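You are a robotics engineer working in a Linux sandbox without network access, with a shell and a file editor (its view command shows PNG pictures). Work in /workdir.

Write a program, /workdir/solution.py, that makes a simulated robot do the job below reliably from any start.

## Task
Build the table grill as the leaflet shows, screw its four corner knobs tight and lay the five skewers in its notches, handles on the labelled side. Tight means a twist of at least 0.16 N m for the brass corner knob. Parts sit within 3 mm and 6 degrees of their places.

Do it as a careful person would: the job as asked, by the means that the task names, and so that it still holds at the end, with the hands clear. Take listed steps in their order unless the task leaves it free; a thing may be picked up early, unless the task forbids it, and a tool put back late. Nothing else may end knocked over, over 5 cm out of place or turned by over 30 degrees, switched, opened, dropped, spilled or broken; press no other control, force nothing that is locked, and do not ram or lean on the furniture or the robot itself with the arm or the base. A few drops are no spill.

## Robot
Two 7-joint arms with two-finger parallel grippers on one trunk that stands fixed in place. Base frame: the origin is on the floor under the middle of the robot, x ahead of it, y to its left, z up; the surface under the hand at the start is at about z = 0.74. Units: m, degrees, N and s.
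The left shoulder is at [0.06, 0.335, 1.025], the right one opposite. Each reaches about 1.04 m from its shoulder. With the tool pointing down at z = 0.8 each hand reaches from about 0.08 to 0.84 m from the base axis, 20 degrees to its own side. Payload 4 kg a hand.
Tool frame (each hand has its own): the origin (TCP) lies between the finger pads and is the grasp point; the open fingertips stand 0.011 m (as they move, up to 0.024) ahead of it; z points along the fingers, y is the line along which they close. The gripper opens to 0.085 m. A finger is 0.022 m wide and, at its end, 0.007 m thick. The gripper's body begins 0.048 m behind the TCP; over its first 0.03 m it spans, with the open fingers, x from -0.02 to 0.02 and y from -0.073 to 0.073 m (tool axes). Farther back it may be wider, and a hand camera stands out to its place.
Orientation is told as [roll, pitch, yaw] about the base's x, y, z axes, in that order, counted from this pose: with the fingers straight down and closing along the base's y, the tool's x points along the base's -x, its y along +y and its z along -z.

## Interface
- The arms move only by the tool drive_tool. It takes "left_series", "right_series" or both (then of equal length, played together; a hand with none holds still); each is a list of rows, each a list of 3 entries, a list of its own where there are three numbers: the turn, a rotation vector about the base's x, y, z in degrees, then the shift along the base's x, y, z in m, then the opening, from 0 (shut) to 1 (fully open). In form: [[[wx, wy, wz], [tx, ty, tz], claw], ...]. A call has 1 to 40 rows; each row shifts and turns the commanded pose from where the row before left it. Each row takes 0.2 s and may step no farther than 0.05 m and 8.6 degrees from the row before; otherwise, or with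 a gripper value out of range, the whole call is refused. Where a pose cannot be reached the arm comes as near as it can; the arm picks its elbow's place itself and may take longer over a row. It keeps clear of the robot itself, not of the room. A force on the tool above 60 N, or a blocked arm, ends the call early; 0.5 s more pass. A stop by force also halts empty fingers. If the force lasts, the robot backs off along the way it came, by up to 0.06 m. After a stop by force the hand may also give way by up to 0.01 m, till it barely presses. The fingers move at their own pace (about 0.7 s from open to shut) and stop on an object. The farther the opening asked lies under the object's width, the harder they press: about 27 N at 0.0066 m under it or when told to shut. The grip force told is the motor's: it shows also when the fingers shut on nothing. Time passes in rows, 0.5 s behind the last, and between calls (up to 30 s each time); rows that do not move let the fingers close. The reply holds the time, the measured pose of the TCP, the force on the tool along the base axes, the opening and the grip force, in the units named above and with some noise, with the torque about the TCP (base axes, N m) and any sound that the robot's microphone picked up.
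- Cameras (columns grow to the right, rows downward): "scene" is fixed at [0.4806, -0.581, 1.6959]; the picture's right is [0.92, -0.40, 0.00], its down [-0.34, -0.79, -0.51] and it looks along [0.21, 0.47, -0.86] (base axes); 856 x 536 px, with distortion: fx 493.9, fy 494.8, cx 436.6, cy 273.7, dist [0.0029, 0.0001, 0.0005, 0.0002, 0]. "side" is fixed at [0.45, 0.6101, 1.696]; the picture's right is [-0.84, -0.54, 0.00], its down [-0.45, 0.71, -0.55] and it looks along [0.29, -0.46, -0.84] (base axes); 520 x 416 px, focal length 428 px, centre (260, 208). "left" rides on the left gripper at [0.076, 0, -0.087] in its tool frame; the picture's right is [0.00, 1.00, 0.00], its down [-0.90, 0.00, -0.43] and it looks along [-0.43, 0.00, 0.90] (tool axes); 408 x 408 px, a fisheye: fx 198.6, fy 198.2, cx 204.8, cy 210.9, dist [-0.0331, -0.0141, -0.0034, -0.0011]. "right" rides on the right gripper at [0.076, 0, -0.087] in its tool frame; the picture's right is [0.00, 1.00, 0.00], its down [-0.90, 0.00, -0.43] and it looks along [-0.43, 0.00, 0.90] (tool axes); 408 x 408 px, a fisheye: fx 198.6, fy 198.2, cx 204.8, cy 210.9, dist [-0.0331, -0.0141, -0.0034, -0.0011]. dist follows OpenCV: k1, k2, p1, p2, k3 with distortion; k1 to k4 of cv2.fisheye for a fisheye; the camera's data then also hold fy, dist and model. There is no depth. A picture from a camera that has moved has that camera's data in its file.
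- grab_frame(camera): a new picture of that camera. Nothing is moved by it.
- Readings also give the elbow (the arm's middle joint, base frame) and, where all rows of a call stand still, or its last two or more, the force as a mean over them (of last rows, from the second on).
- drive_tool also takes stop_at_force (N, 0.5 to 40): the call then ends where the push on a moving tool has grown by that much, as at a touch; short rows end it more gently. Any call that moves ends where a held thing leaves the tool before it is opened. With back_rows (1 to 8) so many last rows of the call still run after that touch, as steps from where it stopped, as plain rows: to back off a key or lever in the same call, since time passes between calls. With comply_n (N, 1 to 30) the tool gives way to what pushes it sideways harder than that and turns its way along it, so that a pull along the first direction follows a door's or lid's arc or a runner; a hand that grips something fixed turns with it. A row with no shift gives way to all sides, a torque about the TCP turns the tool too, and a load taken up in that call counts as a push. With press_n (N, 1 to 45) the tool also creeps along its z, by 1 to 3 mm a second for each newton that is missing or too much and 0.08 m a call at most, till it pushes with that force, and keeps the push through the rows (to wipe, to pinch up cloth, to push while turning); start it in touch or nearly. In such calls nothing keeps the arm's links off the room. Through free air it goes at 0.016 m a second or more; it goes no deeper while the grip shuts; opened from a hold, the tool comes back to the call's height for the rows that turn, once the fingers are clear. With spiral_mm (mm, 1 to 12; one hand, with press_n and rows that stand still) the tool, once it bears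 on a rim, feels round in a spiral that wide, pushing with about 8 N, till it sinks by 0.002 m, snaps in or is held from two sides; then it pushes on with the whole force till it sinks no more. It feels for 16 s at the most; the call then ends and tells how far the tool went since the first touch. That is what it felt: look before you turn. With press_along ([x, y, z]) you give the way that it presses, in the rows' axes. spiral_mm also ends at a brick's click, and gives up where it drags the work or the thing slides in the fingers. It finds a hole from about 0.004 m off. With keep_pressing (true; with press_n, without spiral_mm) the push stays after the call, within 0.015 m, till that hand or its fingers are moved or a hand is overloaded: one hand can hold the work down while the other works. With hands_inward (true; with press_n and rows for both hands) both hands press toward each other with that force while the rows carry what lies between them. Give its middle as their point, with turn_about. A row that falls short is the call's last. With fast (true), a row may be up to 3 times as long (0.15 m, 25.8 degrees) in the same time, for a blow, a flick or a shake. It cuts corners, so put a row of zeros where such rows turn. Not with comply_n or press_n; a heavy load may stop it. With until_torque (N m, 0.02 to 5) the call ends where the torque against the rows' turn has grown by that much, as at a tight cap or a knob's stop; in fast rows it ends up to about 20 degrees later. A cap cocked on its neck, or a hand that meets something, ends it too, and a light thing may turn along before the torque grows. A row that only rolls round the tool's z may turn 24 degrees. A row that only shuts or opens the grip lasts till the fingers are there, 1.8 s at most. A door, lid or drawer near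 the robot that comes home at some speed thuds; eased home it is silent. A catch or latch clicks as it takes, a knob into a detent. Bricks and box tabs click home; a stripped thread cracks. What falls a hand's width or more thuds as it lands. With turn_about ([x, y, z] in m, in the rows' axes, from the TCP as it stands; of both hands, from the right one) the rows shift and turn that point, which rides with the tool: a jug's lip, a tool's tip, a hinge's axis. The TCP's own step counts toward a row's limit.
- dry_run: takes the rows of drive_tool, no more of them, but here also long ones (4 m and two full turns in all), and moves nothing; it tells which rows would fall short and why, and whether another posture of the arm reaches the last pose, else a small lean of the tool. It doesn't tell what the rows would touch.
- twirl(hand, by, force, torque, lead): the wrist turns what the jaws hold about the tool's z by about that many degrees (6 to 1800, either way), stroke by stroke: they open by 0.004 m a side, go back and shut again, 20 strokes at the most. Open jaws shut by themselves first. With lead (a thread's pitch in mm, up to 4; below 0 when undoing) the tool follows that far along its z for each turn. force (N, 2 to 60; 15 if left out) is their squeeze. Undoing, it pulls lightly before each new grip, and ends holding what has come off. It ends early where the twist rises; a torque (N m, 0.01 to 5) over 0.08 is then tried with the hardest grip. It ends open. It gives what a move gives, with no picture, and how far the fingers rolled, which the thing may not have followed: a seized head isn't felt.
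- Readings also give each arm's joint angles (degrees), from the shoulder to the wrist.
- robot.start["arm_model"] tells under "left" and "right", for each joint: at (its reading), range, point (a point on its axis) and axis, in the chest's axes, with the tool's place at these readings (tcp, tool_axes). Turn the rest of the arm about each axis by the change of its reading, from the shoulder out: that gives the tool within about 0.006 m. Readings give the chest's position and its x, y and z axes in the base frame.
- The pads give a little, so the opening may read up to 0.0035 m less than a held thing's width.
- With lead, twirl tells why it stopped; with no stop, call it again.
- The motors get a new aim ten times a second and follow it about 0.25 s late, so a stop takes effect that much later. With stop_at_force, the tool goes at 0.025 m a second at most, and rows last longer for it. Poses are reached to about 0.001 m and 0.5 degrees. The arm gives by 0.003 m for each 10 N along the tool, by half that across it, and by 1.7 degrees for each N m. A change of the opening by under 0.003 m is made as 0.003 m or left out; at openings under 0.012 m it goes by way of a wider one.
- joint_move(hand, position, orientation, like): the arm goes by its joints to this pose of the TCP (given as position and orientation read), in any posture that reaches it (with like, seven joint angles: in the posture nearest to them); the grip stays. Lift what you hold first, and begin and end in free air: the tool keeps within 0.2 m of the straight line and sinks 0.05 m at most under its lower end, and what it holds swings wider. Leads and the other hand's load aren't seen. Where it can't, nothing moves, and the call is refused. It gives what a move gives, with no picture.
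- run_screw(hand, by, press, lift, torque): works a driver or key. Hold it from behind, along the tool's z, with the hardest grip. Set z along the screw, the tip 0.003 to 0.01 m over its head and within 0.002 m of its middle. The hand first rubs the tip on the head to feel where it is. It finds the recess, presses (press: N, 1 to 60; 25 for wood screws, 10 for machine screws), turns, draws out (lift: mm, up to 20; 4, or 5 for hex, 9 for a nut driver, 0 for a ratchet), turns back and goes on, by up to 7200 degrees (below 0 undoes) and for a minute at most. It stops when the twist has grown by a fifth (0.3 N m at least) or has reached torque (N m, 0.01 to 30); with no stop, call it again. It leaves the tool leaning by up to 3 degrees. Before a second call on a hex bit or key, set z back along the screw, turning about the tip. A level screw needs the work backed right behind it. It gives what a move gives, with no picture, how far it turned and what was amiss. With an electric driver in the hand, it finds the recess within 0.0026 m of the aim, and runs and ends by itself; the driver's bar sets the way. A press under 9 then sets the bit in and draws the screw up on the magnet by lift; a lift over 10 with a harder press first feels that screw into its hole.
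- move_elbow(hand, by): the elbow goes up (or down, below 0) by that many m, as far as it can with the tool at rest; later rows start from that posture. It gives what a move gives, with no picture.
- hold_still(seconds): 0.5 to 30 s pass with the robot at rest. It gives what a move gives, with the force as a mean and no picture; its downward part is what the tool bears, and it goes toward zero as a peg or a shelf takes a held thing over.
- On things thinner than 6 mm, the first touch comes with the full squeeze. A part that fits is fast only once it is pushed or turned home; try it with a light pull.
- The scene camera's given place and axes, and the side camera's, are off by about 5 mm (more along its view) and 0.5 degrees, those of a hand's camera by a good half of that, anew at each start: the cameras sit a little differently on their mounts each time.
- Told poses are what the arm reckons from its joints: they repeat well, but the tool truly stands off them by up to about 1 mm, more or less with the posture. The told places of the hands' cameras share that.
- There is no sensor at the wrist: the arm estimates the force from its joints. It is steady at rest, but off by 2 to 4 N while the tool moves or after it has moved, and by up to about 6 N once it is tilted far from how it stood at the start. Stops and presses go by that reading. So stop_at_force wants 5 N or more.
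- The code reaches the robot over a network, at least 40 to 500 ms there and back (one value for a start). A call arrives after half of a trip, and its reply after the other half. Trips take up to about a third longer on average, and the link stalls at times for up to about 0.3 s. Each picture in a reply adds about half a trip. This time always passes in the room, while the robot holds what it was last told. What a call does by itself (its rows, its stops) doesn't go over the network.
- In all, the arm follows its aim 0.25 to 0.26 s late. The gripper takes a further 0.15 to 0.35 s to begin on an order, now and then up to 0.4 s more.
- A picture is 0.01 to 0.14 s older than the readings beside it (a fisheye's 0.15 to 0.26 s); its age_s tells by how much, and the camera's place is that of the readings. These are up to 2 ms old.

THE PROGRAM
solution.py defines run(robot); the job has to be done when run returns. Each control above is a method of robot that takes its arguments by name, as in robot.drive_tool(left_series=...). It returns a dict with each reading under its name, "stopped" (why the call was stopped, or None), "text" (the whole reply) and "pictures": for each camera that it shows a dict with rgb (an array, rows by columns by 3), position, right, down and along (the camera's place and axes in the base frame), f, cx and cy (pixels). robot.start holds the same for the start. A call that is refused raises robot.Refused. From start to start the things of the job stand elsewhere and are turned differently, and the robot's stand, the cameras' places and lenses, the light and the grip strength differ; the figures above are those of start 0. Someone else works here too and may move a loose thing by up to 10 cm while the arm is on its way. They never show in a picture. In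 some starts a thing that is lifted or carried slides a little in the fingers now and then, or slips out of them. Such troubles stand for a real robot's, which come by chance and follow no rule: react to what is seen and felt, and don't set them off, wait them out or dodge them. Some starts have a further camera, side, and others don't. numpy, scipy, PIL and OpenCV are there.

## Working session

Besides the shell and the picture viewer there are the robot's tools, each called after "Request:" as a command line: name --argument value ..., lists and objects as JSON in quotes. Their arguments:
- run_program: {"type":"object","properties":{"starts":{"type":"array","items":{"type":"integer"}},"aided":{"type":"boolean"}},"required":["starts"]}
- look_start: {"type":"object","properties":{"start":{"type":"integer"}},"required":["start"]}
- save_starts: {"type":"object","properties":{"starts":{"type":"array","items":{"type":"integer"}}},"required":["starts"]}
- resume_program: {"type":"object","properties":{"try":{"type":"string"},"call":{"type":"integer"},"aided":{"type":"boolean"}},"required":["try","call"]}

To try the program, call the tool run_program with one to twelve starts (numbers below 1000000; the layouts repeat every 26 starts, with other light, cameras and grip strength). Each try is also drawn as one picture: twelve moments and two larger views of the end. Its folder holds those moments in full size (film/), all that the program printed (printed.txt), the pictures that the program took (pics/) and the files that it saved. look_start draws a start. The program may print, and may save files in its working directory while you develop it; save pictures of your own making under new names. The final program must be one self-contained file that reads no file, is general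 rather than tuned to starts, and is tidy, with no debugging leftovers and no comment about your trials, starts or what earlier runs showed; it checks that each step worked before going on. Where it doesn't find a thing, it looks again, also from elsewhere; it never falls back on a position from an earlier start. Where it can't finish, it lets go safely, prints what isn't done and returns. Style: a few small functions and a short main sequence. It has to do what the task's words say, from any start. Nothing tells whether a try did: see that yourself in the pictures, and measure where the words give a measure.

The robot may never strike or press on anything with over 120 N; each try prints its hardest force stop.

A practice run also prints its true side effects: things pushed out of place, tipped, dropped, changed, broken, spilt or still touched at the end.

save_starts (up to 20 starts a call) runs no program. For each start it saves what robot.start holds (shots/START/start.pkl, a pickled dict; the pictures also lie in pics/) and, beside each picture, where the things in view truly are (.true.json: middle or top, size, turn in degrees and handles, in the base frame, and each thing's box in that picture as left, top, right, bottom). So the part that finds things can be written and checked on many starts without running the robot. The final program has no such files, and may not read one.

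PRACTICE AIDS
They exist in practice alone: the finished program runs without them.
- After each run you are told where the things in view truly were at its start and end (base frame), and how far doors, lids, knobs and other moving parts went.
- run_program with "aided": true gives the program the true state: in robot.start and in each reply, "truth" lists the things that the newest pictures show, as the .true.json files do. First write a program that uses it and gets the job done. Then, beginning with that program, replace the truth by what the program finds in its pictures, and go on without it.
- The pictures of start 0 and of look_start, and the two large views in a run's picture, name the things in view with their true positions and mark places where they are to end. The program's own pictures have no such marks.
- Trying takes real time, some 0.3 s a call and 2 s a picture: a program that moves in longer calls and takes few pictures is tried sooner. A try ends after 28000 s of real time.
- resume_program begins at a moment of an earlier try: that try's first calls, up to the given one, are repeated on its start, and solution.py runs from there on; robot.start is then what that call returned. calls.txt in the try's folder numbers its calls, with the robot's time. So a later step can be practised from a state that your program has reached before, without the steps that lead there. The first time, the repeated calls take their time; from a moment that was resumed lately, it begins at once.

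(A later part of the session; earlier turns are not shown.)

```bash
cd /workdir && cat src/d_arms.py src/e_shop.py
```

```text
# ---------------------------------------------------------------- the arms

UPPER_ARM, FOREARM, WRIST = 0.4208, 0.3143, 0.3094
REACH = 0.728
CLEAR_HEIGHT = TABLE + 0.18


def hand_down(p, facing, lean=0.0, toward=0.0):
    """The fingers down but for a lean toward one compass direction, with the camera on the side of another."""
    return Pose(p, turn(turn(Z, toward) @ -Y, lean) @ turn(Z, facing) @ turn(X, 180))


class Arm:
    def __init__(self, robot, state, name):
        self.robot, self.state, self.name = robot, state, name
        self.side = 1 if name == "left" else -1
        self.shoulder = state["chest position"] + vec(0.06, 0.335 * self.side, 0)
        self.home = hand_down((0.42, 0.45 * self.side, 1.05), 0)
        self.opening = min(self.gap, OPEN)
        self.eye, self.bias, self.white = Pose(), 0 * X, None
        self.load, self.grasp = None, None
        self.hold = None     # the tool's pose, as the arm reckons it, in the load's frame

    def read(self, key):
        return self.state[f"{self.name}_{key}"]

    @property
    def pose(self):
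        R = Rotation.from_euler("xyz", self.read("orientation"), degrees=True).as_matrix()
        return Pose(self.read("position") + self.bias, R @ turn(Y, 180))

    @property
    def gap(self):
        return float(self.read("finger_gap"))

    @property
    def balls(self):
        """The hand with what it holds, in the tool frame."""
        balls = hand_balls(round(self.gap, 3))
        if self.load is None:
            return balls
        hull = self.load.kind.hull
        return np.vstack([balls, np.c_[self.hold.inv() @ hull[:, :3], hull[:, 3]]])

    @property
    def body(self):
        """Balls that fill the hand and the arm where they are now."""
        balls, pose, elbow = hand_balls(round(self.gap, 3)), self.pose, self.read("elbow")
        links = np.vstack([np.linspace(pose.back(WRIST).p, elbow, 7), np.linspace(elbow, self.shoulder, 8)])
        return np.vstack([np.c_[pose @ balls[:, :3], balls[:, 3]], np.c_[links, np.full(15, 0.065)]])

    def posture(self, poses):
        """For tool poses, with the elbow up and a little out: the reach to the wrist, and in degrees
        the wrist's bend, the forearm's roll and the hand's whole twist against the elbow's hinge."""
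        way = poses.back(WRIST).p - self.shoulder
        reach, way = norm(way), unit(way)
        hinge, length = unit(np.cross(Z + 0.2 * self.side * Y, way)), np.clip(reach, 0.2, 0.734)[..., None]
        ahead = (UPPER_ARM ** 2 - FOREARM ** 2 + length ** 2) / (2 * length)
        forearm = unit((length - ahead) * way - np.sqrt(UPPER_ARM ** 2 - ahead ** 2) * np.cross(way, hinge))
        roll = np.degrees(np.arctan2(dot(hinge, poses.z), dot(np.cross(hinge, forearm), poses.z)))
        hinge = hinge - (forearm + poses.z) * (dot(hinge, poses.z) / (1 + dot(forearm, poses.z)))[..., None]
        return reach, angle(forearm, poses.z), roll, np.degrees(np.arctan2(-dot(hinge, poses.x), -dot(hinge, poses.y)))

    def strain(self, poses):
        """How awkward tool poses are for this arm; endless where it can't take them."""
        reach, bend, roll, twist = self.posture(poses)
        wrist, spin = poses.back(WRIST).p, np.abs(twist) + 0.6 * np.abs(roll)
        able = (reach < REACH) & (reach > 0.3) & (bend < 106) & (bend > 20) & (spin < 155)
        able &= (wrist[..., 0] > 0.25) & (wrist[..., 1] * self.side > -0.2) & (wrist[..., 2] > TABLE + 0.1)
        cost = 2 * np.exp((reach - REACH) / 0.012) + np.exp((bend - 106) / 8) + np.exp((30 - bend) / 8)
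        return np.where(able, cost + 1.5 * np.exp((spin - 155) / 15), np.inf)

    def eased(self, pose):
        """A pose drawn in toward the shoulder as far as it takes to make it an easy one."""
        pulls = np.linspace(0, 0.2, 21)
        poses = pose + pulls[:, None] * unit((self.shoulder - pose.back(WRIST).p) * (1, 1, 0))
        return poses[(self.strain(poses) + 30 * pulls).argmin()]

    def between(self, start, end, t, twist):
        """Poses on the way from one with that twist: the wrist goes straight, and the hand turns the way it is free to."""
        tilt = unit(np.cross(start.z, end.z)) * angle(start.z, end.z)
        roll = rotvec((turn(tilt) @ start.R).T @ end.R)[2]
        roll += 360 * np.round((self.posture(end)[3] - twist - roll) / 360)
        R = turn(tilt, t) @ start.R @ turn(Z, t * roll)
        return Pose(start.back(WRIST).p + t[:, None] * (end.back(WRIST).p - start.back(WRIST).p), R).back(-WRIST)

    def path(self, targets, step=0.048, spin=8.4):
        joints = self.read("joint angles")
        chain, twist, t = [self.pose[None]], self.side * (joints[4] + joints[6]), np.linspace(0, 1, 81)
        for target in targets:
            poses = self.between(chain[-1][-1], target, t, twist)
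            steps, reach = poses[:-1].twist_to(poses[1:]), self.posture(poses)[0]
            elbow = np.sqrt(np.maximum(UPPER_ARM + FOREARM - reach, 0)) / 0.06
            need = np.max([norm(steps[:, :3]) * MM / step, norm(steps[:, 3:]) / spin, np.abs(np.diff(elbow))], axis=0)
            gone = np.cumsum(np.r_[0, need + 1e-6])
            ticks = np.interp(np.linspace(0, gone[-1], int(gone[-1]) + 2), gone, t)
            chain.append(self.between(chain[-1][-1], target, ticks[1:], twist))
            twist = self.posture(target)[3]
        return Pose.join(chain)

    def rows(self, path, rest=0):
        claw = min(self.opening / OPEN, 1.0)
        steps = [[rotvec(b.R @ a.R.T).tolist(), (b.p - a.p).tolist(), claw] for a, b in zip(path[:-1], path[1:])]
        return steps + [[[0, 0, 0], [0, 0, 0], claw]] * rest

    def call(self, control, **arguments):
        try:
            reply = getattr(self.robot, control)(**arguments)
        except self.robot.Refused as refusal:
            raise Trouble(f"{control} was refused: {refusal}")
        self.state.update(reply)
        return reply

    def drive(self, rows, **options):
        """Tells whether a touch or a twist, if one was asked for, ended the rows early."""
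        for i in range(0, len(rows), 40):
            reply = self.call("drive_tool", **{f"{self.name}_series": rows[i:i + 40]}, **options)
            stopped = reply["stopped"]
            if self.load is not None and self.opening == 0 and ("left the tool" in str(stopped) or self.gap < 0.4 * self.grasp.width):
                self.load.pose = self.pose @ self.hold.inv()
                raise Slip(f"the {self.load.kind.name} is not in the hand")
            if "out of reach" in reply["text"] or (stopped and not options):
                note(0, 'stuck', self.name, stopped, self.read('position'), self.read('orientation'), self.read('joint angles'), self.read('force'), reply['text'][:500].replace('\n', ' '))  #dev
                raise Stuck(f"the {self.name} arm stopped short: {stopped or 'out of reach'}")
            if stopped:
                return True
        return False

    def move(self, *targets, step=0.048, spin=8.4, rest=0, **options):
        return self.drive(self.rows(self.path(targets, step, spin), rest), **options)

    def settle(self, target):
        """Comes to rest at a pose close by, taking out what the arm falls short of it."""
        for _ in range(3):
            self.move(target, step=0.01, spin=3, rest=1)
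            if norm(self.pose.twist_to(target) * (1, 1, 1, 2, 2, 2)) < 0.4:
                return

    def open_to(self, opening):
        self.opening = opening
        self.drive(self.rows(self.pose[None], 1))

    def raised(self, pose, height=CLEAR_HEIGHT):
        balls = self.balls
        return self.eased(pose + Z * max(height - ((pose @ balls[:, :3])[:, 2] - balls[:, 3]).min(), 0))

    def route(self, target, solids):
        """The first way to a pose that keeps clear of these solids and of the joints' ends, else the clearest."""
        start, ways = self.pose, []
        direct = self.path([target], 0.02, 2)
        middle = direct[len(direct) // 2]
        hub = self.raised(Pose((min(middle.p[0], 0.55), *middle.p[1:]), turn(np.cross(middle.z, -Z), 50) @ middle.R), CLEAR_HEIGHT + 0.05)
        up, down = self.raised(start), self.raised(target)
        out, into = self.eased(start.back(0.05)), self.eased(target.back(0.05))
        for vias in ([], [up], [down], [up, down], [up, hub, down], [out, self.raised(out), self.raised(into), into]):
            poses = self.path(vias + [target], 0.02, 8)
            gaps, gone = solids.clearance(poses, self.balls), np.cumsum(norm(np.diff(poses.p, axis=0, prepend=poses.p[:1])))
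            wanted = np.minimum(np.minimum(gaps[0] + 0.15 * gone, gaps[-1] + 0.15 * (gone[-1] - gone)), 0.03)
            slack = (gaps - wanted).min() - 0.02 * (self.posture(poses)[1].max() > 112)
            ways.append((slack - 0.001 * len(ways), gaps[1:].min() - min(gaps[0], 0), vias))
            if slack > -0.003:
                break
        slack, least, vias = max(ways, key=lambda way: way[0])
        note(2, 'travel', self.name, len(ways), len(vias), '%.3f %.3f' % (slack, least))  #dev
        if least < -0.003:
            raise Trouble(f"no clear way for the {self.name} arm")
        return vias + [target]

    def travel(self, target, solids):
        try:
            self.move(*self.route(target, solids), rest=1)
        except Stuck:
            self.unwind()
            self.move(*self.route(target, solids), step=0.03, spin=6, rest=1)
        self.lift_elbow()

    def unwind(self):
        """Goes by the joints to an easy posture, high above where the hand is."""
        facing = np.degrees(np.arctan2(self.pose.x[1], self.pose.x[0])).clip(-60, 60)
        goal = self.raised(hand_down(self.pose.p, facing), CLEAR_HEIGHT + 0.1)
        orientation = Rotation.from_matrix(goal.R @ turn(Y, 180)).as_euler("xyz", degrees=True)
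        self.call("joint_move", hand=self.name, position=goal.p.tolist(), orientation=orientation.tolist(), like=[0, 40, 0, 75, 0, 65, 0])

    def lift_elbow(self):
        way = unit(self.pose.back(WRIST).p - self.shoulder)
        if angle(np.cross(way, self.read("elbow") - self.shoulder), np.cross(way, Z + 0.2 * self.side * Y)) > 50:
            note(1, 'elbow', self.name, self.read("elbow"))  #dev
            self.call("move_elbow", hand=self.name, by=0.25)


# ---------------------------------------------------------------- keeping track of the table

def all_vantages():
    """Tool poses from which the camera sees the origin, the directions it then looks in, and what each costs."""
    rows = grid((0.18, 0.23, 0.29), range(0, 360, 30), (35, 52, 70), range(0, 360, 30), range(4))
    distance, bearing, dip, spin, aim = rows.T
    sight = turn(Z, bearing) @ turn(Y, 90 + dip)
    offsets = turn([(-14, 0, 0), (-14, 28, 0), (-14, -28, 0), (-35, 0, 0)])[aim.astype(int)]
    tools = Pose(-distance[:, None] * sight[..., 2], sight @ turn(Z, spin) @ offsets) @ MOUNT.inv()
    return tools, sight[..., 2], 8 * distance + 0.25 * (aim > 0) + (angle(tools.z, -Z) / 65) ** 4


VANTAGES, SIGHTS, VANTAGE_COSTS = all_vantages()
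# Camera places and facings for the left hand; the right one mirrors them.
SURVEYS = (((0.56, 0.52, 30), (0.80, 0.46, 10), (0.78, 0.20, -15), (0.54, 0.16, -30), (0.52, 0.36, -100)),
           ((0.50, 0.62, -40), (0.72, 0.60, -90), (0.82, 0.32, 70), (0.68, 0.30, 120), (0.62, 0.02, 60), (0.50, 0.22, 20)))
PAN_VIEWS = ((-125, 25, -90), (-70, 35, -80), (-20, 25, -20), (20, 40, 30), (65, 22, 10))


class Shop:
    """The robot and what it knows of the things on the table."""

    def __init__(self, robot):
        state = dict(robot.start)
        self.arms = [Arm(robot, state, name) for name in ("left", "right")]
        self.things, self.pan, self.pan_home, self.bench = [], None, None, None
        self.random = np.random.default_rng(1)

    def other(self, arm):
        return self.arms[arm is self.arms[0]]

    def besides(self, *things):
        return [thing for thing in self.things if thing not in things]

    @property
    def grill(self):
        return [thing for thing in self.things if thing is self.pan or thing.seat is not None]

    def clutter(self, *things):
        """What stands on the table, but for these things."""
        return Solids.join([solids_of(self.besides(self.bench, *things)), self.bench.solids[1:]])

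    def obstacles(self, arm):
        return Solids.join([solids_of(self.besides(arm.load)), Solids.of_balls(self.other(arm).body + (0, 0, 0, 0.02))])

    def go(self, arm, target):
        arm.travel(target, self.obstacles(arm))

    def park(self, arm):
        if norm(arm.pose.p - arm.home.p) > 0.02:
            self.go(arm, arm.home)

    def look(self, arm):
        picture = arm.call("grab_frame", camera=arm.name)["pictures"][arm.name]
        keep_picture(self, arm, picture)  #dev
        return View(picture, arm, self.other(arm).body)

    def look_from(self, arm, tool):
        self.go(arm, arm.eased(tool))
        return self.look(arm)

    def vantage(self, arm, points, taste, subject=None):
        """The best free pose for the camera to see these points from; taste is a cost for each line of sight."""
        tools, now = VANTAGES + points.mean(0), arm.pose
        cost = VANTAGE_COSTS + arm.strain(tools) + taste + norm(tools.p - now.p) + angle(tools.z, now.z) / 150
        cost += np.abs(arm.posture(tools)[3] - arm.posture(now)[3]) / 200 + 0.2 * self.random.random(len(cost))
        obstacles, best = self.obstacles(arm), (np.inf, None)
        screens = Solids.join([solids_of(self.besides(subject)), Solids.of_balls(self.other(arm).body)])
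        for i in np.argsort(cost)[:600]:
            if cost[i] >= best[0]:
                break
            if obstacles.gaps(tools[i], arm.balls).min(initial=1) > 0.03:
                best = min(best, (cost[i] + 4 * screens.hide(points, (tools[i] @ MOUNT).p).mean(), i))
        if best[1] is None:
            raise Trouble(f"no place for the {arm.name} camera")
        return tools[best[1]]

    def views_of(self, arm, points, count=2, subject=None):
        """Pictures of some points from directions that differ well."""
        views = []
        for _ in range(count):
            taste = sum(3 * np.exp(-(angle(SIGHTS, points.mean(0) - view.camera.p) / 45) ** 2) for view in views)
            views.append(self.look_from(arm, self.vantage(arm, points, taste, subject)))
        return views

    def survey(self, stations):
        views = []
        for arm in self.arms:
            self.park(self.other(arm))
            arm.opening = 0
            for x, y, facing in stations:
                tool = hand_down(0 * X, arm.side * facing, 25, arm.side * np.clip(facing, -40, 40))
                views.append(self.look_from(arm, tool + (vec(x, arm.side * y, 1.06) - (tool @ MOUNT).p)))
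            if arm.white is None:
                arm.white = table_colour([view for view in views if view.arm is arm])
        return views

    def pan_views(self, arm):
        self.park(self.other(arm))
        views = []
        for facing, lean, toward in PAN_VIEWS:
            tool = hand_down(0 * X, arm.side * facing, lean, arm.side * toward)
            tool += self.pan.pose.p + 0.05 * Z - tool @ MOUNT @ vec(0, -0.035, 0.248)
            views.append(self.look_from(arm, tool + Z * max(TABLE + 0.175 - tool.p[2], 0)))
        return views

    def get_bearings(self):
        """Finds the pan, the cameras' seats on their mounts, the fixed things and the parts."""
        views = []
        for stations in SURVEYS:
            views += self.survey(stations)
            self.things = discover(PAN, views, [], level_grid(Pose(TABLE * Z), (0.45, 1), (-0.4, 0.4)), 1)
            if self.things:
                break
        else:
            raise Trouble("the pan is not to be seen")
        self.pan, poses = self.things[0], {}
        for arm in self.arms[::-1]:
            views += self.pan_views(arm)
            poses[arm] = calibrate(arm, self.pan.pose, [view for view in views if view.arm is arm], solids_of([]))
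        self.pan.pose = levelled(Pose(*(np.mean([getattr(p, part) for p in poses.values()], axis=0) for part in "pR")))
        for arm, pose in poses.items():
            arm.bias = self.pan.pose.p - pose.p
        self.pan_home = self.pan.pose
        self.find_furniture(views)
        self.find_parts(views)
        if any(self.missing(kind) for kind in PARTS):
            self.find_parts(views + self.survey(SURVEYS[1]))

    def find_furniture(self, views):
        starts = Pose(self.pan.pose.p + grid(np.arange(-0.12, 0.13, 0.012), np.arange(-0.12, 0.13, 0.012), [0]))
        self.bench = Thing(BENCH, Evidence(BENCH, views, self.things).climb(starts))
        places = self.bench.pose @ grid(np.arange(0.13, 0.3, 0.015), np.arange(-0.2, 0.21, 0.015), [0])
        starts = Pose.join([Pose(places, turn(Z, yaw)) @ LEAFLET.upright for yaw in (-8, 0, 8)])
        leaflet = Evidence(LEAFLET, views, self.things).focus(places.mean(0) + 0.1 * Z, 8).climb(starts)
        self.things += [self.bench, Thing(LEAFLET, leaflet)]

    def missing(self, kind):
        return len(kind.seats) - sum(thing.kind is kind for thing in self.things)

    def find_parts(self, views, places=None):
        for kind in PARTS:
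            if self.missing(kind):
                homes = [self.bench.pose @ home for home in kind.homes if places is None]
                area = level_grid(self.bench.pose, (-0.24, 0.4), (-0.61, 0.61)) if places is None else places
                found = discover(kind, views, self.things, area, self.missing(kind), homes)
                self.things += found
                for thing in found: judge(self, thing, 'found')  #dev

    def search_around(self, point):
        """Looks for missing parts near a point, and then all over the table."""
        arm = self.arms[int(point[1] < 0)]
        self.park(self.other(arm))
        arm.opening, centre = 0, vec(*point[:2], TABLE)
        views = self.views_of(arm, centre + grid((-0.04, 0.04), (-0.04, 0.04), [0.05]), 3)
        self.find_parts(views, level_grid(Pose(centre), (-0.15, 0.15), (-0.15, 0.15), 0.004))
        for stations in SURVEYS:
            if any(self.missing(kind) for kind in PARTS):
                views += self.survey(stations)
                self.find_parts(views)

    def refine(self, thing, views, scale=0.5):
        """Fits a thing to fresh views; if it is not there any more, it is looked for and the step begins anew."""
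        evidence = Evidence(thing.kind, views, self.besides(thing)).focus(thing.middle)
        pose = evidence.climb(thing.pose[None], scale * thing.kind.spread)
        shares = [Evidence(thing.kind, views[-1:], self.besides(thing)).share(pose), evidence.share(pose)]
        pose, edges = evidence.sharpened(pose, thing.pose)
        if min(shares[0] + 0.2, max(shares[1], edges - 0.3)) < thing.kind.least_share:
            note(0, 'gone', thing.kind.name, '%.2f %.2f %.2f' % (*shares, edges))  #dev
            raise Gone(thing)
        thing.pose = pose
        judge(self, thing, 'refined %.2f %.2f %.2f' % (*shares, edges))  #dev

    def inspect(self, arm, thing):
        self.park(self.other(arm))
        return self.views_of(arm, thing.pose @ thing.kind.landmarks, 2, thing)

    def place_pan(self, pose):
        step = pose @ self.pan.pose.inv()
        for thing in self.grill:
            thing.pose = step @ thing.pose

    def register(self, views):
        """Follows the pan, and sets each view right by where it shows the pan."""
        others = solids_of(self.besides(self.pan))
        pose, share = fit_edges(PAN, self.pan.pose, views, others, vec(1.5, 1.5, 0.1, 0.02, 0.02, 0.6))
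        self.place_pan(levelled(pose))
        for view in views:
            seen, _ = fit_edges(PAN, self.pan.pose, [view], others, vec(0.4, 0.4, 0.4, 0.05, 0.05, 0.1), 0 * WOBBLE)
            view.correction = self.pan.pose @ seen.inv()
        judge(self, self.pan, 'pan %.2f' % share, 2)  #dev

    def see_load(self, arm, views, scale=1.0):
        """Finds how the part sits between the fingers, which leave it free only to slide along their pads."""
        thing, kind, hold, tool = arm.load, arm.load.kind, arm.grasp.hold, views[0].correction @ arm.pose
        pose = tool @ hold.inv()
        if kind is not GRATE:
            evidence = Evidence(kind, views, [t for t in self.besides(thing) if t.kind.colour == kind.colour])
            pose = evidence.climb(pose[None], scale * kind.slide, about=hold)
        if kind.edge_boxes:
            pose = fit_edges(kind, pose, views, solids_of(self.besides(thing)), scale * kind.slide + 0.3, 0.2 * WOBBLE, hold)[0]
        slid = hold.twist_to(pose.inv() @ tool)
        thing.pose, arm.hold = pose, pose.inv() @ arm.pose
        arm.grasp = arm.grasp._replace(hold=hold.nudged(slid * IN_PADS))
        note(1, 'slid', slid, '%.2f' % Evidence(kind, views, []).share(pose))  #dev
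        judge(self, thing, 'held')  #dev
```

```bash
cd /workdir && cat src/f_plan.py src/g_skills.py dev/notes.py
```

```text
# ---------------------------------------------------------------- planning

Plan = collections.namedtuple("Plan", "cost thing arm grasp start end final")


def efforts(shop, arm, thing, pose, picking, allowed=True, lift=0.03):
    """For each grasp, the least effort of taking a thing from a pose or bringing it there, and the like pose that has it."""
    kind, solids = thing.kind, solids_of(shop.besides(thing))
    poses = pose @ kind.same
    tools = poses[:, None] @ (kind.picks if picking else kind.holds)
    cost = np.where(allowed, np.maximum(arm.strain(tools), arm.strain(tools + lift * Z)), np.inf)
    for i, g in np.argwhere(np.isfinite(cost)):
        grasp = kind.grasps[g]
        gaps = solids.gaps(tools[i, g], hand_balls(grasp.opening if picking else grasp.width + RELEASE))
        cost[i, g] += 4 * np.exp(-gaps / 0.003).sum() + grasp.cost / 2 if gaps.min(initial=1) > 0 else np.inf
    return cost.min(0), poses[cost.argmin(0)]


def fewest(costs, count=12):
    return np.isfinite(costs) & (costs <= np.sort(costs)[:count].max())


def cheapest(thing, arm, taking, bringing, final):
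    total = taking[0] + bringing[0]
    g = total.argmin()
    return Plan(total[g], thing, arm, thing.kind.grasps[g], taking[1][g], bringing[1][g], final)


def free_rests(shop, thing, count):
    """Poses in which a thing could be put down on the table, well clear of the others and mostly near the middle."""
    kind, solids, found = thing.kind, shop.clutter(thing), []
    for _ in range(40 * count):
        place = vec(shop.random.uniform(-0.22, 0.15), np.clip(shop.random.normal(0, 0.25), -0.52, 0.52), 0)
        pose = Pose(place, turn(Z, shop.random.uniform(0, 360))) @ kind.rests[shop.random.integers(len(kind.rests))]
        if (pose @ kind.corners)[:, 0].min() > -0.215 and solids.gaps(shop.bench.pose @ pose, kind.hull).min(initial=1) > 0.015:
            found.append(shop.bench.pose @ pose)
            if len(found) == count:
                break
    return found


def plan_move(shop, things, goal):
    """The easiest move of one of these things to a goal, or else to a place from which it can be taken there."""
    kind = things[0].kind
    bring = {arm: efforts(shop, arm, things[0], goal, False, lift=kind.hover) for arm in shop.arms}
    take = {(thing, arm): efforts(shop, arm, thing, thing.pose, True) for thing in things for arm in shop.arms}
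    plans = [cheapest(thing, arm, taking, bring[arm], True) for (thing, arm), taking in take.items()]
    best = min(plans, key=lambda plan: plan.cost + plan.thing.failures)
    if best.cost > 7:
        thing = min(take, key=lambda key: take[key][0].min() + key[0].failures)[0]
        for rest in free_rests(shop, thing, 160 // len(kind.same)):
            onward = min((efforts(shop, arm, thing, rest, True, fewest(bring[arm][0]))[0] + bring[arm][0]).min() for arm in shop.arms)
            for arm in shop.arms if onward + 2 < best.cost else ():
                plan = cheapest(thing, arm, take[thing, arm], efforts(shop, arm, thing, rest, False, fewest(take[thing, arm][0])), False)
                best = min(best, plan._replace(cost=plan.cost + onward + 2), key=lambda plan: plan.cost)
    if not np.isfinite(best.cost):
        raise Trouble(f"no way to move the {kind.name}")
    note(0, 'plan', kind.name, best.arm.name, '%.1f' % best.cost, best.final, (best.thing.middle * 1000).round(), 'lean %.0f slant %.0f' % (angle(best.grasp.hold.z, -Z), angle(best.grasp.pick.z, best.grasp.hold.z)))  #dev
    return best


def plan_slide(shop, kind, seat):
    """Where to slide the pan so that a seat comes within reach; None if it is within reach, or if no slide helps."""
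    start, clutter, part = shop.pan.pose, shop.clutter(*shop.grill), Thing(kind, seat)

    def effort(twist):
        if clutter.clearance(start.nudged(twist * np.c_[[0.5, 1]]), PAN.hull).min() < min(clutter.clearance([start], PAN.hull)[0], 0.004):
            return np.inf
        shop.place_pan(start.nudged(twist))
        least = min(efforts(shop, arm, part, shop.pan.pose @ seat, False, lift=kind.hover)[0].min() for arm in shop.arms)
        shop.place_pan(start)
        return least + norm(twist[:3]) / 40 + abs(twist[5]) / 12

    if effort(np.zeros(6)) < 5:
        return None
    costs = {tuple(twist): effort(twist) for twist in grid((0, -15, -30, -60, -90), [0], [0], [0], [0], range(-20, 21, 5))}
    best = min(costs, key=costs.get)
    note(0, 'slide', best, costs[best])  #dev
    return start.nudged(vec(*best)) if any(best) and np.isfinite(costs[best]) else None


# ---------------------------------------------------------------- handling the parts

def pick(shop, plan, views):
    arm, thing, grasp = plan.arm, plan.thing, plan.grasp
    shop.park(shop.other(arm))
    thing.pose, arm.opening = plan.start, grasp.opening
    shop.go(arm, (thing.pose @ grasp.pick).back(0.055))
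    shop.refine(thing, views + [shop.look(arm)], 0.2)
    tool = thing.pose @ grasp.pick
    arm.settle(tool.back(0.035))
    arm.move(tool, step=0.005, stop_at_force=6)
    short = tool.twist_to(arm.pose)
    if norm(short[:3]) > 4:
        raise Trouble(f"the fingers met something on the way to the {thing.kind.name}")
    arm.open_to(0)
    note(1, 'gap', arm.gap, 'short', short)  #dev
    if not 0.4 * grasp.width < arm.gap < max(grasp.width + 0.004, grasp.opening - 0.012):
        raise Trouble(f"the fingers missed the {thing.kind.name}")
    arm.load, arm.hold = thing, grasp.hold.nudged(short * IN_PADS)
    arm.grasp = grasp._replace(hold=arm.hold)
    arm.move(arm.pose + 0.03 * Z, step=0.005)


def let_go(arm):
    arm.load.pose = arm.pose @ arm.hold.inv()
    arm.load = None
    arm.open_to(arm.grasp.width + RELEASE)
    arm.move(arm.pose.back(0.04), step=0.015)


def lower(arm, pose, force=6):
    """Lowers the load to a pose or until it bears on something; tells how far above the pose it is then."""
    tool = pose @ arm.hold
    arm.move(tool + -0.0015 * Z, step=0.005, stop_at_force=force)
    return arm.pose.p[2] - tool.p[2]


def put_down(shop, arm, pose):
    shop.go(arm, pose @ arm.hold + 0.025 * Z)
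    lower(arm, pose)
    let_go(arm)


def shake_down(arm, start, end, size):
    """Lowers the load a little while it sways and twists by up to so many millimetres, to find a narrow gap."""
    reach = norm(arm.load.kind.corners[:, :2]).max() / MM
    t = np.linspace(0, 1, 25)
    sway = size * np.minimum(1, 6 * (1 - t))[:, None] * np.c_[0.7 * sin(720 * t), sin(1440 * t), 0 * t, 0 * t, 0 * t, 0 * t]
    sway[:, 5] = np.degrees(size * sin(1080 * t) / reach) * 0.7
    path = Pose(start.p + t[:, None] * (end.p - start.p), start.R).nudged(sway) @ arm.hold
    arm.drive(arm.rows(Pose.join([arm.pose, path]), 1))


class Fitting:
    """Brings a held part into its seat, guided by the cameras."""

    def __init__(self, shop, arm, goal):
        self.shop, self.arm, self.kind = shop, arm, arm.load.kind
        self.seat, self.cameras = shop.pan.pose.inv() @ goal, [arm]

    def above(self, height, aside=0 * X):
        return self.shop.pan.pose @ (self.seat + height * Z + aside)

    def arrive(self, aside=0 * X):
        shop, arm = self.shop, self.arm
        pose = self.above(self.kind.hover, aside)
        shop.go(arm, pose @ arm.hold)
        if self.kind.watched:
            watcher, arm.load.pose = shop.other(arm), pose
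            watcher.opening = 0
            points = np.vstack([self.above(h * self.kind.hover) @ self.kind.landmarks for h in (1, 0.7)])
            shop.go(watcher, shop.vantage(watcher, points, 4 * (1 - np.abs(SIGHTS @ arm.pose.y)), arm.load))
            self.cameras.append(watcher)

    def observe(self, scale):
        self.arm.load.pose = self.arm.pose @ self.arm.hold.inv()
        views = [self.shop.look(camera) for camera in self.cameras]
        self.shop.register(views)
        self.shop.see_load(self.arm, views, scale)
        return self.arm.load.pose

    def line_up(self, height, within, aside=0 * X, scale=0.4):
        self.arm.settle(self.above(height, aside) @ self.arm.hold)
        for _ in range(3):
            pose = self.observe(scale)
            target = self.above(height, aside)
            off = norm(pose @ self.kind.corners - target @ self.kind.corners).max()
            note(1, 'line up', height, target.twist_to(pose))  #dev
            self.arm.settle(target @ self.arm.hold)
            if off < within:
                return

    def grate(self):
        inward = -0.012 * np.sign(self.seat.p[1]) * Y
        self.arrive(inward)
        for size in (0, 1.0, 1.8):
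            self.line_up(self.kind.hover, 0.002, inward, 1)
            self.arm.settle(self.above(0.009) @ self.arm.hold)
            if size:
                shake_down(self.arm, self.above(0.007), self.above(0.003), size)
            if lower(self.arm, self.above(0)) < 0.002:
                return True
        return False

    def wall(self):
        self.arrive()
        self.line_up(self.kind.hover, 0.003, scale=1)
        for size in (0.4, 0.9, 1.5):
            self.line_up(0.075, 0.0016)
            shake_down(self.arm, self.above(0.0715), self.above(0.066), size)
            pose = self.observe(0.4)
            feet = (self.above(0).inv() @ pose @ (self.kind.corners[:8] * (1, 1, 0)))[:, 2]
            note(1, 'feet', feet[[0, -1]] * 1000, self.above(0.066).twist_to(pose), self.arm.read('force'))  #dev
            if feet.max() < 0.0685:
                self.arm.move(self.above(0.06) @ self.arm.hold, step=0.002)
                return lower(self.arm, self.above(0), 8) < 0.003
        return False

    def knob(self):
        self.arrive()
        self.line_up(self.kind.hover, 0.002, scale=1)
        height = lower(self.arm, self.above(0))
        note(1, 'knob height', height)  #dev
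        if height > 0.0025:
            self.arm.drive(self.arm.rows(self.arm.pose[None], 2), press_n=10, spiral_mm=4, press_along=[0, 0, -1])
            height = self.arm.pose.p[2] - (self.above(0) @ self.arm.hold).p[2]
            note(1, 'knob height', height)  #dev
        return height < 0.0025

    def skewer(self):
        self.arrive()
        self.line_up(self.kind.hover, 0.002, scale=1)
        lower(self.arm, self.above(0.002))
        return True


FITTINGS = {GRATE: Fitting.grate, LONG_WALL: Fitting.wall, END_WALL: Fitting.wall, KNOB: Fitting.knob, SKEWER: Fitting.skewer}


def seated(shop, thing, seat):
    """Tells whether a thing, as last seen, is in a seat, and notes it if so."""
    twists = (shop.pan.pose @ seat).twist_to(thing.pose @ thing.kind.same)
    misfit = np.abs(twists / thing.kind.tolerance).max(1).min()
    if misfit < 10: note(0, 'misfit', thing.kind.name, '%.2f' % misfit)  #dev
    if misfit < 1:
        thing.seat, thing.pose = seat, shop.pan.pose @ seat
    return misfit < 1


def confirm(shop, arm, thing, seat):
    views = [shop.look(shop.other(arm))] if thing.kind.watched else []
    views += shop.inspect(arm, thing)
    shop.register(views)
    shop.refine(thing, views, 0.3)
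    return seated(shop, thing, seat)


def carry(shop, kind, seat):
    """Makes one move toward having a part in this seat."""
    loose = [thing for thing in shop.things if thing.kind is kind and thing.seat is None]
    if not loose:
        return shop.search_around(shop.pan.pose.p)
    in_the_way = [thing for thing in loose if norm(thing.middle - shop.pan.pose @ seat @ kind.spot) < kind.hover + 0.01]
    plan = plan_move(shop, in_the_way or loose, shop.pan.pose @ seat)
    thing = plan.thing
    thing.failures += 1
    plan.arm.opening = 0
    views = shop.inspect(plan.arm, thing)
    if in_the_way:
        shop.register(views)
    shop.refine(thing, views)
    if seated(shop, thing, seat):
        return
    plan = plan_move(shop, [thing], shop.pan.pose @ seat)
    pick(shop, plan, views)
    if not plan.final:
        thing.failures -= 2
        return put_down(shop, plan.arm, plan.end)
    if not FITTINGS[kind](Fitting(shop, plan.arm, plan.end)):
        raise Trouble(f"the {kind.name} did not go in")
    let_go(plan.arm)
    confirm(shop, plan.arm, thing, seat)


def slide_pan(shop, goal):
    """Slides the pan over the table with a hand on each of its near posts."""
    grips = {arm: hand_down((-0.0618, 0.127 * arm.side, 0.108), -90 * arm.side) for arm in shop.arms}
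    shop.park(shop.arms[1])
    for arm, grip in grips.items():
        arm.opening = 0.04
        shop.go(arm, shop.pan.pose @ grip + 0.06 * Z)
    shop.register([shop.look(arm) for arm in shop.arms])
    for arm, grip in grips.items():
        if arm.move(shop.pan.pose @ grip, step=0.005, stop_at_force=8):
            raise Trouble("the fingers met something on the way to a post")
    for arm in shop.arms:
        arm.open_to(0)
    way = shop.pan.pose.nudged(np.linspace(0, 1, 30)[:, None] * shop.pan.pose.twist_to(goal))
    arm.call("drive_tool", **{f"{arm.name}_series": arm.rows(way @ grip, 1) for arm, grip in grips.items()})
    left, right = (arm.pose @ grip.inv() for arm, grip in grips.items())
    shop.place_pan(levelled(left.nudged(left.twist_to(right) / 2)))
    for arm in shop.arms:
        arm.open_to(0.04)
        arm.move(arm.pose.back(0.06), step=0.015, rest=1)
    shop.register([shop.look(arm) for arm in shop.arms])


def tighten(shop, knob):
    """Screws down a knob that sits on its stud; tells whether it came tight."""
    options = [(arm, efforts(shop, arm, knob, shop.pan.pose @ knob.seat, True)) for arm in shop.arms]
    plan = min((cheapest(knob, arm, effort, effort, True) for arm, effort in options), key=lambda plan: plan.cost)
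    arm, tool = plan.arm, plan.start @ plan.grasp.hold
    shop.park(shop.other(arm))
    arm.opening = plan.grasp.opening
    shop.go(arm, tool.back(0.035))
    arm.settle(tool.back(0.03))
    arm.move(tool, step=0.005, stop_at_force=6)
    for _ in range(4):
        reply = arm.call("twirl", hand=arm.name, by=1440, force=15, torque=0.22, lead=1.0)
        note(0, 'twirl', reply['stopped'], '|', reply['text'][-400:].replace('\n', ' '), arm.pose.p - tool.p)  #dev
        if reply["stopped"]:
            break
    arm.open_to(plan.grasp.opening)
    arm.move(arm.pose.back(0.04), step=0.015)
    return True


def free_hands(shop, trouble):
    """After a trouble: puts down what is held, backs off, and looks for what has gone astray."""
    lost = trouble.args[0] if isinstance(trouble, Gone) else None
    for arm in shop.arms:
        if arm.load is not None and isinstance(trouble, Slip):
            lost, arm.load = arm.load, None
        if arm.load is not None:
            thing = arm.load
            arm.move(arm.pose + thing.kind.hover * Z, step=0.01)
            index = [i for i, g in enumerate(thing.kind.grasps) if g.pick is arm.grasp.pick]
            allowed = np.isin(np.arange(len(thing.kind.grasps)), index)
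            options = [efforts(shop, arm, thing, rest, False, allowed) for rest in free_rests(shop, thing, 30)]
            put_down(shop, arm, min(options, key=lambda option: option[0].min())[1][index[0]])
        elif shop.obstacles(arm).gaps(arm.pose, arm.balls).min(initial=1) < 0.02:
            arm.open_to(max(arm.opening, arm.gap + RELEASE * (arm.gap > 0.001)))
            arm.move(arm.pose.back(0.04), step=0.015)
    if lost is not None:
        shop.things.remove(lost)
        shop.search_around(lost.middle)


def install(shop, kind, seat):
    trouble = None
    for _ in range(10):
        try:
            if trouble is not None:
                trouble, past = None, trouble
                free_hands(shop, past)
            goal = plan_slide(shop, kind, seat) if kind in (GRATE, LONG_WALL) else None
            if goal is None and kind is END_WALL and norm(shop.pan.pose.twist_to(shop.pan_home) * (1, 1, 1, 2, 2, 2)) > 15:
                goal = shop.pan_home
            if goal is not None:
                slide_pan(shop, goal)
            carry(shop, kind, seat)
        except Trouble as error:
            trouble = error
            print(f"{shop.arms[0].state['time']:.0f} s: {error}")
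        for thing in shop.things:
            if thing.seat is seat:
                return thing
    return None


def run(robot):
    shop = Shop(robot)
    start_notes(shop)  #dev
    shop.get_bearings()
    for kind in PARTS:
        for seat in kind.seats:
            thing = install(shop, kind, seat)
            if thing is None:
                print(f"Not done: the {kind.name} and all that comes after it.")
                return
            if kind is KNOB:
                tighten(shop, thing)
    for arm in shop.arms:
        shop.park(arm)


import pickle, time
np.set_printoptions(precision=1, suppress=True, linewidth=200)
DEV = dict(n=0, shop=None, log=None)
def start_notes(shop):
    DEV['shop'] = shop; DEV['log'] = open('log.txt', 'w')
def note(level, *a):
    if DEV['shop'] is None: return
    line = '%4.0f c%3.0f p%d ' % (DEV['shop'].arms[0].state['time'], time.process_time(), DEV['n']) + '  ' * level + ' '.join(map(str, a))
    print(line, file=DEV['log'], flush=True)
_print = print
def print(*a, **k):
    if 'file' not in k: note(0, '!!', *a)
    _print(*a, **k)
def keep_picture(shop, arm, picture):
    DEV['n'] += 1
    st = {k: v for k, v in arm.state.items() if k not in ('pictures', 'arm_model')}
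    pic = dict(picture); pic['rgb'] = cv2.imencode('.png', picture['rgb'])[1]
    d = dict(arm=arm.name, pic=pic, state=st, others=shop.other(arm).body,
             arms={a.name: (a.eye.p, a.eye.R, a.bias, a.white) for a in shop.arms},
             things=[(t.kind.name, np.array(t.pose.p), np.array(t.pose.R), t.seat is not None, t is arm.load) for t in shop.things])
    pickle.dump(d, open('p%03d.pkl' % DEV['n'], 'wb'))
    DEV.setdefault('truth', []).insert(0, st.get('truth') or [])
TRUE = {'pan': ('pan', (0, 0, 0.061), 90), 'grate': ('grate', (0, 0, 0.014), 90), 'long wall': ('notched', (0, 0, 0.035), 0),
        'end wall': ('end wall', (0, -0.014, 0.035), 0), 'knob': ('knob', (0, 0, 0.01175), None), 'skewer': ('skewer', (0, 0, 0), 90)}
def judge(shop, thing, tag, level=1):
    key, centre, dyaw = TRUE[thing.kind.name]; c = thing.pose @ vec(*centre); text = ''
    lists = DEV.get('truth', [])[:40 if tag == 'found' else 2]
    near = [t for l in lists for t in l if key in t['name']]
    if near:
        t = min(near, key=lambda t: round(norm(t['centre'] - c), 2 + (tag == 'found')) if tag == 'found' else norm(t['centre'] - c) > 0.02)
        if norm(t['centre'] - c) > 0.02: t = min(near, key=lambda t: norm(t['centre'] - c))
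        yaw = np.degrees(np.arctan2(thing.pose.x[1], thing.pose.x[0]))
        text = 'err %s yaw %.1f tilt %.1f/%.1f' % ((c - t['centre']) * 1000, 0 if dyaw is None else (yaw - t['yaw'] - dyaw + 90) % 180 - 90, angle(thing.pose.z, Z), t['tilt'])
    note(level, tag, thing.kind.name, (c * 1000).round(), text)
KEYS = {0: [0.4419, 0.1268, 1.0612], 1: [0.4462, 0.1102, 1.0862], 2: [0.5416, 0.0495, 1.0967], 3: [0.5029, 0.2048, 1.0571], 4: [0.495, 0.2255, 1.0127], 5: [0.4924, 0.2299, 1.0405], 6: [0.5216, 0.1518, 1.0177], 7: [0.5286, 0.1261, 1.0177], 8: [0.4113, 0.2056, 1.0898], 9: [0.4223, 0.181, 1.1117], 10: [0.4531, 0.0794, 1.0262], 11: [0.4995, 0.2139, 1.0402], 12: [0.5112, 0.1847, 1.033], 13: [0.4725, 0.2691, 1.0501], 14: [0.4883, 0.2399, 1.0089], 15: [0.4676, 0.2768, 1.0192], 16: [0.4636, 0.2835, 1.1047], 17: [0.4733, 0.2674, 1.0507], 18: [0.4199, 0.1867, 1.0712], 19: [0.4407, 0.1301, 1.0624], 20: [0.4416, 0.1284, 1.0755], 21: [0.4907, 0.2334, 1.0686], 22: [0.4777, 0.26, 1.056], 23: [0.4461, 0.1105, 1.1121], 24: [0.3246, 0.5567, 1.0609], 25: [0.4935, 0.2263, 1.0649]}
```

```bash
cd /workdir && cat dev/x20.py dev/pk.py tmp/ed.py; ls runs | tail -30
```

```text
def short_text(r):
    return ' | '.join(l for l in r['text'].split('\n') if not l.startswith(('left_', 'right_', 'chest', 'time')))[:600]
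def knob_truth(arm, p):
    arm.call('grab_frame', camera=arm.name)
    l = [t for t in arm.state.get('truth', []) if 'knob' in t['name'] and norm(t['centre'] - p) < 0.04]
    return [(t['centre'], t['yaw'], t['tilt']) for t in l]
def approach(shop, knob, lean=None):
    allowed = True if lean is None else np.array([abs(angle(g.hold.z, -Z) - lean) < 1 for g in KNOB.grasps])
    options = [(arm, efforts(shop, arm, knob, shop.pan.pose @ knob.seat, True, allowed)) for arm in shop.arms]
    plan = min((cheapest(knob, arm, effort, effort, True) for arm, effort in options), key=lambda plan: plan.cost)
    arm, tool = plan.arm, plan.start @ plan.grasp.hold
    note(0, 'approach', arm.name, plan.cost, angle(tool.z, -Z))
    shop.park(shop.other(arm))
    arm.opening = plan.grasp.opening
    shop.go(arm, tool.back(0.035))
    arm.settle(tool.back(0.03))
    arm.move(tool, step=0.005, stop_at_force=6)
    return arm, tool
def tw(arm, tool, p, **k):
    r = arm.call('twirl', hand=arm.name, lead=1.0, **k)
    note(0, 'twirl', k, 'off', (arm.pose.p - tool.p) * 1000, tool.twist_to(arm.pose)[3:], 'gap %.4f' % arm.gap, arm.read('joint angles'), short_text(r), knob_truth(arm, p))
    return r
def leave(arm):
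    arm.open_to(0.038); arm.move(arm.pose.back(0.04), step=0.015)
def by_twirl(shop, knob, lean=None, by=720, more=(), n=6):
    arm, tool = approach(shop, knob, lean)
    for _ in range(n):
        if tw(arm, tool, knob.middle, by=by, force=15, torque=0.2)['stopped']: break
    for t in more:
        tw(arm, tool, knob.middle, by=90, force=15, torque=t)
    leave(arm)
def arc(tool, centre, a, b, size):
    t = np.linspace(a, b, int(abs(b - a) / size) + 2)[1:]
    return spun(Z, t, centre) @ tool + np.outer(t - a, Z) * MM / 360 * (b < a)
def by_strokes(shop, knob, lean=None, half=45, fast_turns=3, tq=0.15):
    arm, tool = approach(shop, knob, lean)
    centre, at, total, hits = knob.pose.p, 0, 0, 0
    while total < 360 * 7.2 and hits < 2:
        base = tool + -Z * MM * total / 360
        arm.opening = 0.034
        arm.drive(arm.rows(arm.pose[None], 1) * (total > 0) + arm.rows(Pose.join([arm.pose, arc(base, centre, at, half, 22)]), 1), fast=True)
        arm.open_to(0)
        g, t0 = arm.gap, arm.read('ft_torque')
        fast = total < 360 * fast_turns
        stopped = arm.drive(arm.rows(Pose.join([arm.pose, arc(base, centre, half, -half, 22 if fast else 8)])), **({'fast': True} if fast else {'until_torque': tq}))
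        at = rotvec(arm.pose.R @ base.R.T)[2]
        total += half - at
        hits = hits + 1 if stopped else 0
        note(0, 'stroke %.0f tot %.0f gap %.4f %.4f' % (half - at, total, g, arm.gap), t0, arm.read('ft_torque'), arm.read('force'), short_text(arm.state) if stopped else '', knob_truth(arm, centre) if total % 360 < 2 * half or stopped else '')
    arm.open_to(0.034)
    arm.move(*arc(base, centre, at, 0, 8), rest=1)
    for _ in range(2):
        tw(arm, tool, knob.middle, by=40, force=15, torque=0.2)
    leave(arm)
def run(robot):
    shop = Shop(robot)
    start_notes(shop)
    key = min(KEYS, key=lambda k: norm(vec(*KEYS[k]) - robot.start['left_position']))
    shop.get_bearings()
    def knob(i, f, *a, **k):
        t = install(shop, KNOB, KNOB.seats[i])
        try: f(shop, t, *a, **k)
        except Trouble as e:
            print('trouble', e); free_hands(shop, e)
    if key == 0:
        knob(2, by_twirl, 0, more=(0.2,)); knob(3, by_twirl, 0, more=(0.3, 0.45, 0.7, 1.0, 1.5))
    if key == 1:
        knob(0, by_twirl, 10, by=180, n=14); knob(1, by_twirl, 16, by=90, n=8)
    if key == 4:
        knob(0, by_strokes, 16); knob(1, by_strokes, 16, half=30, tq=0.2)
    if key == 11:
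        knob(2, by_strokes, 0, half=60); knob(3, by_strokes, 0, half=60, tq=0.25)
    if key in (7, 18):
        for kind in (LONG_WALL, SKEWER):
            for seat in kind.seats:
                install(shop, kind, seat)
    for arm in shop.arms:
        shop.park(arm)
import sys,time,pickle,os,glob; sys.path.insert(0,'/workdir/dev'); import vw
for f in sorted(glob.glob('/workdir/src/[a-z]_*.py')): exec(compile(open(f).read(),f,'exec'))
DEBUG=os.environ.get('D')
np.set_printoptions(precision=1, suppress=True, linewidth=200)
def note(level,*a):
    if DEBUG: print('   ',*a)
def judge(*a,**k): pass
KINDS={k.name:k for k in (PAN,BENCH,LEAFLET,*PARTS)}
class FakeRobot: pass
def raw(run,n): return pickle.load(open('/workdir/runs/%s/p%03d.pkl'%(run,n),'rb'))
def shop_at(run,n):
    d=raw(run,n); r=FakeRobot(); r.start=d['state']; shop=Shop(r)
    for a in shop.arms:
        p,R,a.bias,a.white=d['arms'][a.name]; a.eye=Pose(p,turn(rotvec(R)))
    for name,p,R,seated,held in d['things']:
        t=Thing(KINDS[name],Pose(p,turn(rotvec(R)))); t.seat=True if seated else None; t.held=held; shop.things.append(t)
        if name=='pan': shop.pan=t
        if name=='bench': shop.bench=t
    shop.truth=d['state'].get('truth')
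    return shop
def view_at(run,n,shop=None):
    d=raw(run,n); s=shop_at(run,n); arm=s.arms[d['arm']=='right']; pic=dict(d['pic']); pic['rgb']=cv2.imdecode(pic['rgb'],1)
    v=View(pic,arm,d['others'])
    if shop is not None: v.arm=shop.arms[d['arm']=='right']
    v.truth=d['state'].get('truth'); v.tool=arm.pose
    return v
def draw(view,things,scale=2,colour=(0,255,0)):
    im=cv2.resize(np.ascontiguousarray(view.rgb[:,:,::-1]),None,fx=scale,fy=scale,interpolation=cv2.INTER_CUBIC)
    for k,p in things:
        q=k.patches[:,:3]*MM; P=np.vstack([k.edges[:,0],np.reshape(k.marks,(-1,7))[:,:3]*MM]) if k.edge_boxes else np.vstack([q[np.abs(dot(unit(k.patches[:,3:6]),unit(p.inv()@view.camera.p-q)))<0.3],k.line_points])
        for u in view.project(p@P): cv2.circle(im,tuple(((u+0.5)*scale-0.5).round().astype(int).tolist()),0,colour,-1)
    return im
def sheet(ims,cols,path='/workdir/tmp/o.png'):
    ims=list(ims)+[ims[0]*0]*(-len(ims)%cols)
    cv2.imwrite(path,np.vstack([np.hstack(ims[i:i+cols]) for i in range(0,len(ims),cols)]))
TRUE = {'pan': ('pan', (0, 0, 0.061), 90), 'grate': ('grate', (0, 0, 0.014), 90), 'long wall': ('notched', (0, 0, 0.035), 0),
        'end wall': ('end wall', (0, -0.014, 0.035), 0), 'knob': ('knob', (0, 0, 0.01175), None), 'skewer': ('skewer', (0, 0, 0), 90)}
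def err(kind,pose,truth):
    key,centre,dyaw=TRUE[kind.name]; c=pose@vec(*centre); near=[t for t in truth if key in t['name']]
    if not near: return np.full(5,np.nan)
    t=min(near,key=lambda t:norm(t['centre']-c)); yaw=np.degrees(np.arctan2(pose.x[1],pose.x[0]))
    return np.r_[(c-t['centre'])*1000, 0 if dyaw is None else (yaw-t['yaw']-dyaw+90)%180-90, angle(pose.z,Z)-t['tilt']]
if __name__=='__main__':
    run=sys.argv[1]; ims=[]
    for n in sys.argv[2:]:
        n=int(n); v=view_at(run,n); s=shop_at(run,n)
        im=draw(v,[(t.kind,t.pose) for t in s.things if t.kind not in (BENCH,)] if not os.environ.get('N') else [],float(os.environ.get('S',1.5)))
        cv2.putText(im,str(n),(5,20),0,0.7,(255,255,255),2); ims.append(im)
    sheet(ims,min(len(ims),int(os.environ.get('C',3))))
def sub(f,a,b,c=1):
    s=open(f).read(); assert s.count(a)>=1,(f,a); open(f,'w').write(s.replace(a,b,c))
def between(f,a,b,new):
    s=open(f).read(); i=s.index(a); j=s.index(b,i+1) if b else len(s); open(f,'w').write(s[:i]+new+s[j:])
A,B,C,D,E,F,G=['/workdir/src/'+n for n in ('a_geometry.py','b_parts.py','c_vision.py','d_arms.py','e_shop.py','f_plan.py','g_skills.py')]
015_start11
016_start1
016_start11
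016_start18
017_start10
017_start13
017_start16
017_start18
017_start19
017_start2
017_start22
017_start23
017_start24
017_start3
017_start6
017_start8
018_start0
018_start4
019_start1
019_start11
019_start18
019_start19
019_start2
019_start7
020_start0
020_start1
020_start11
020_start18
020_start4
020_start7
```

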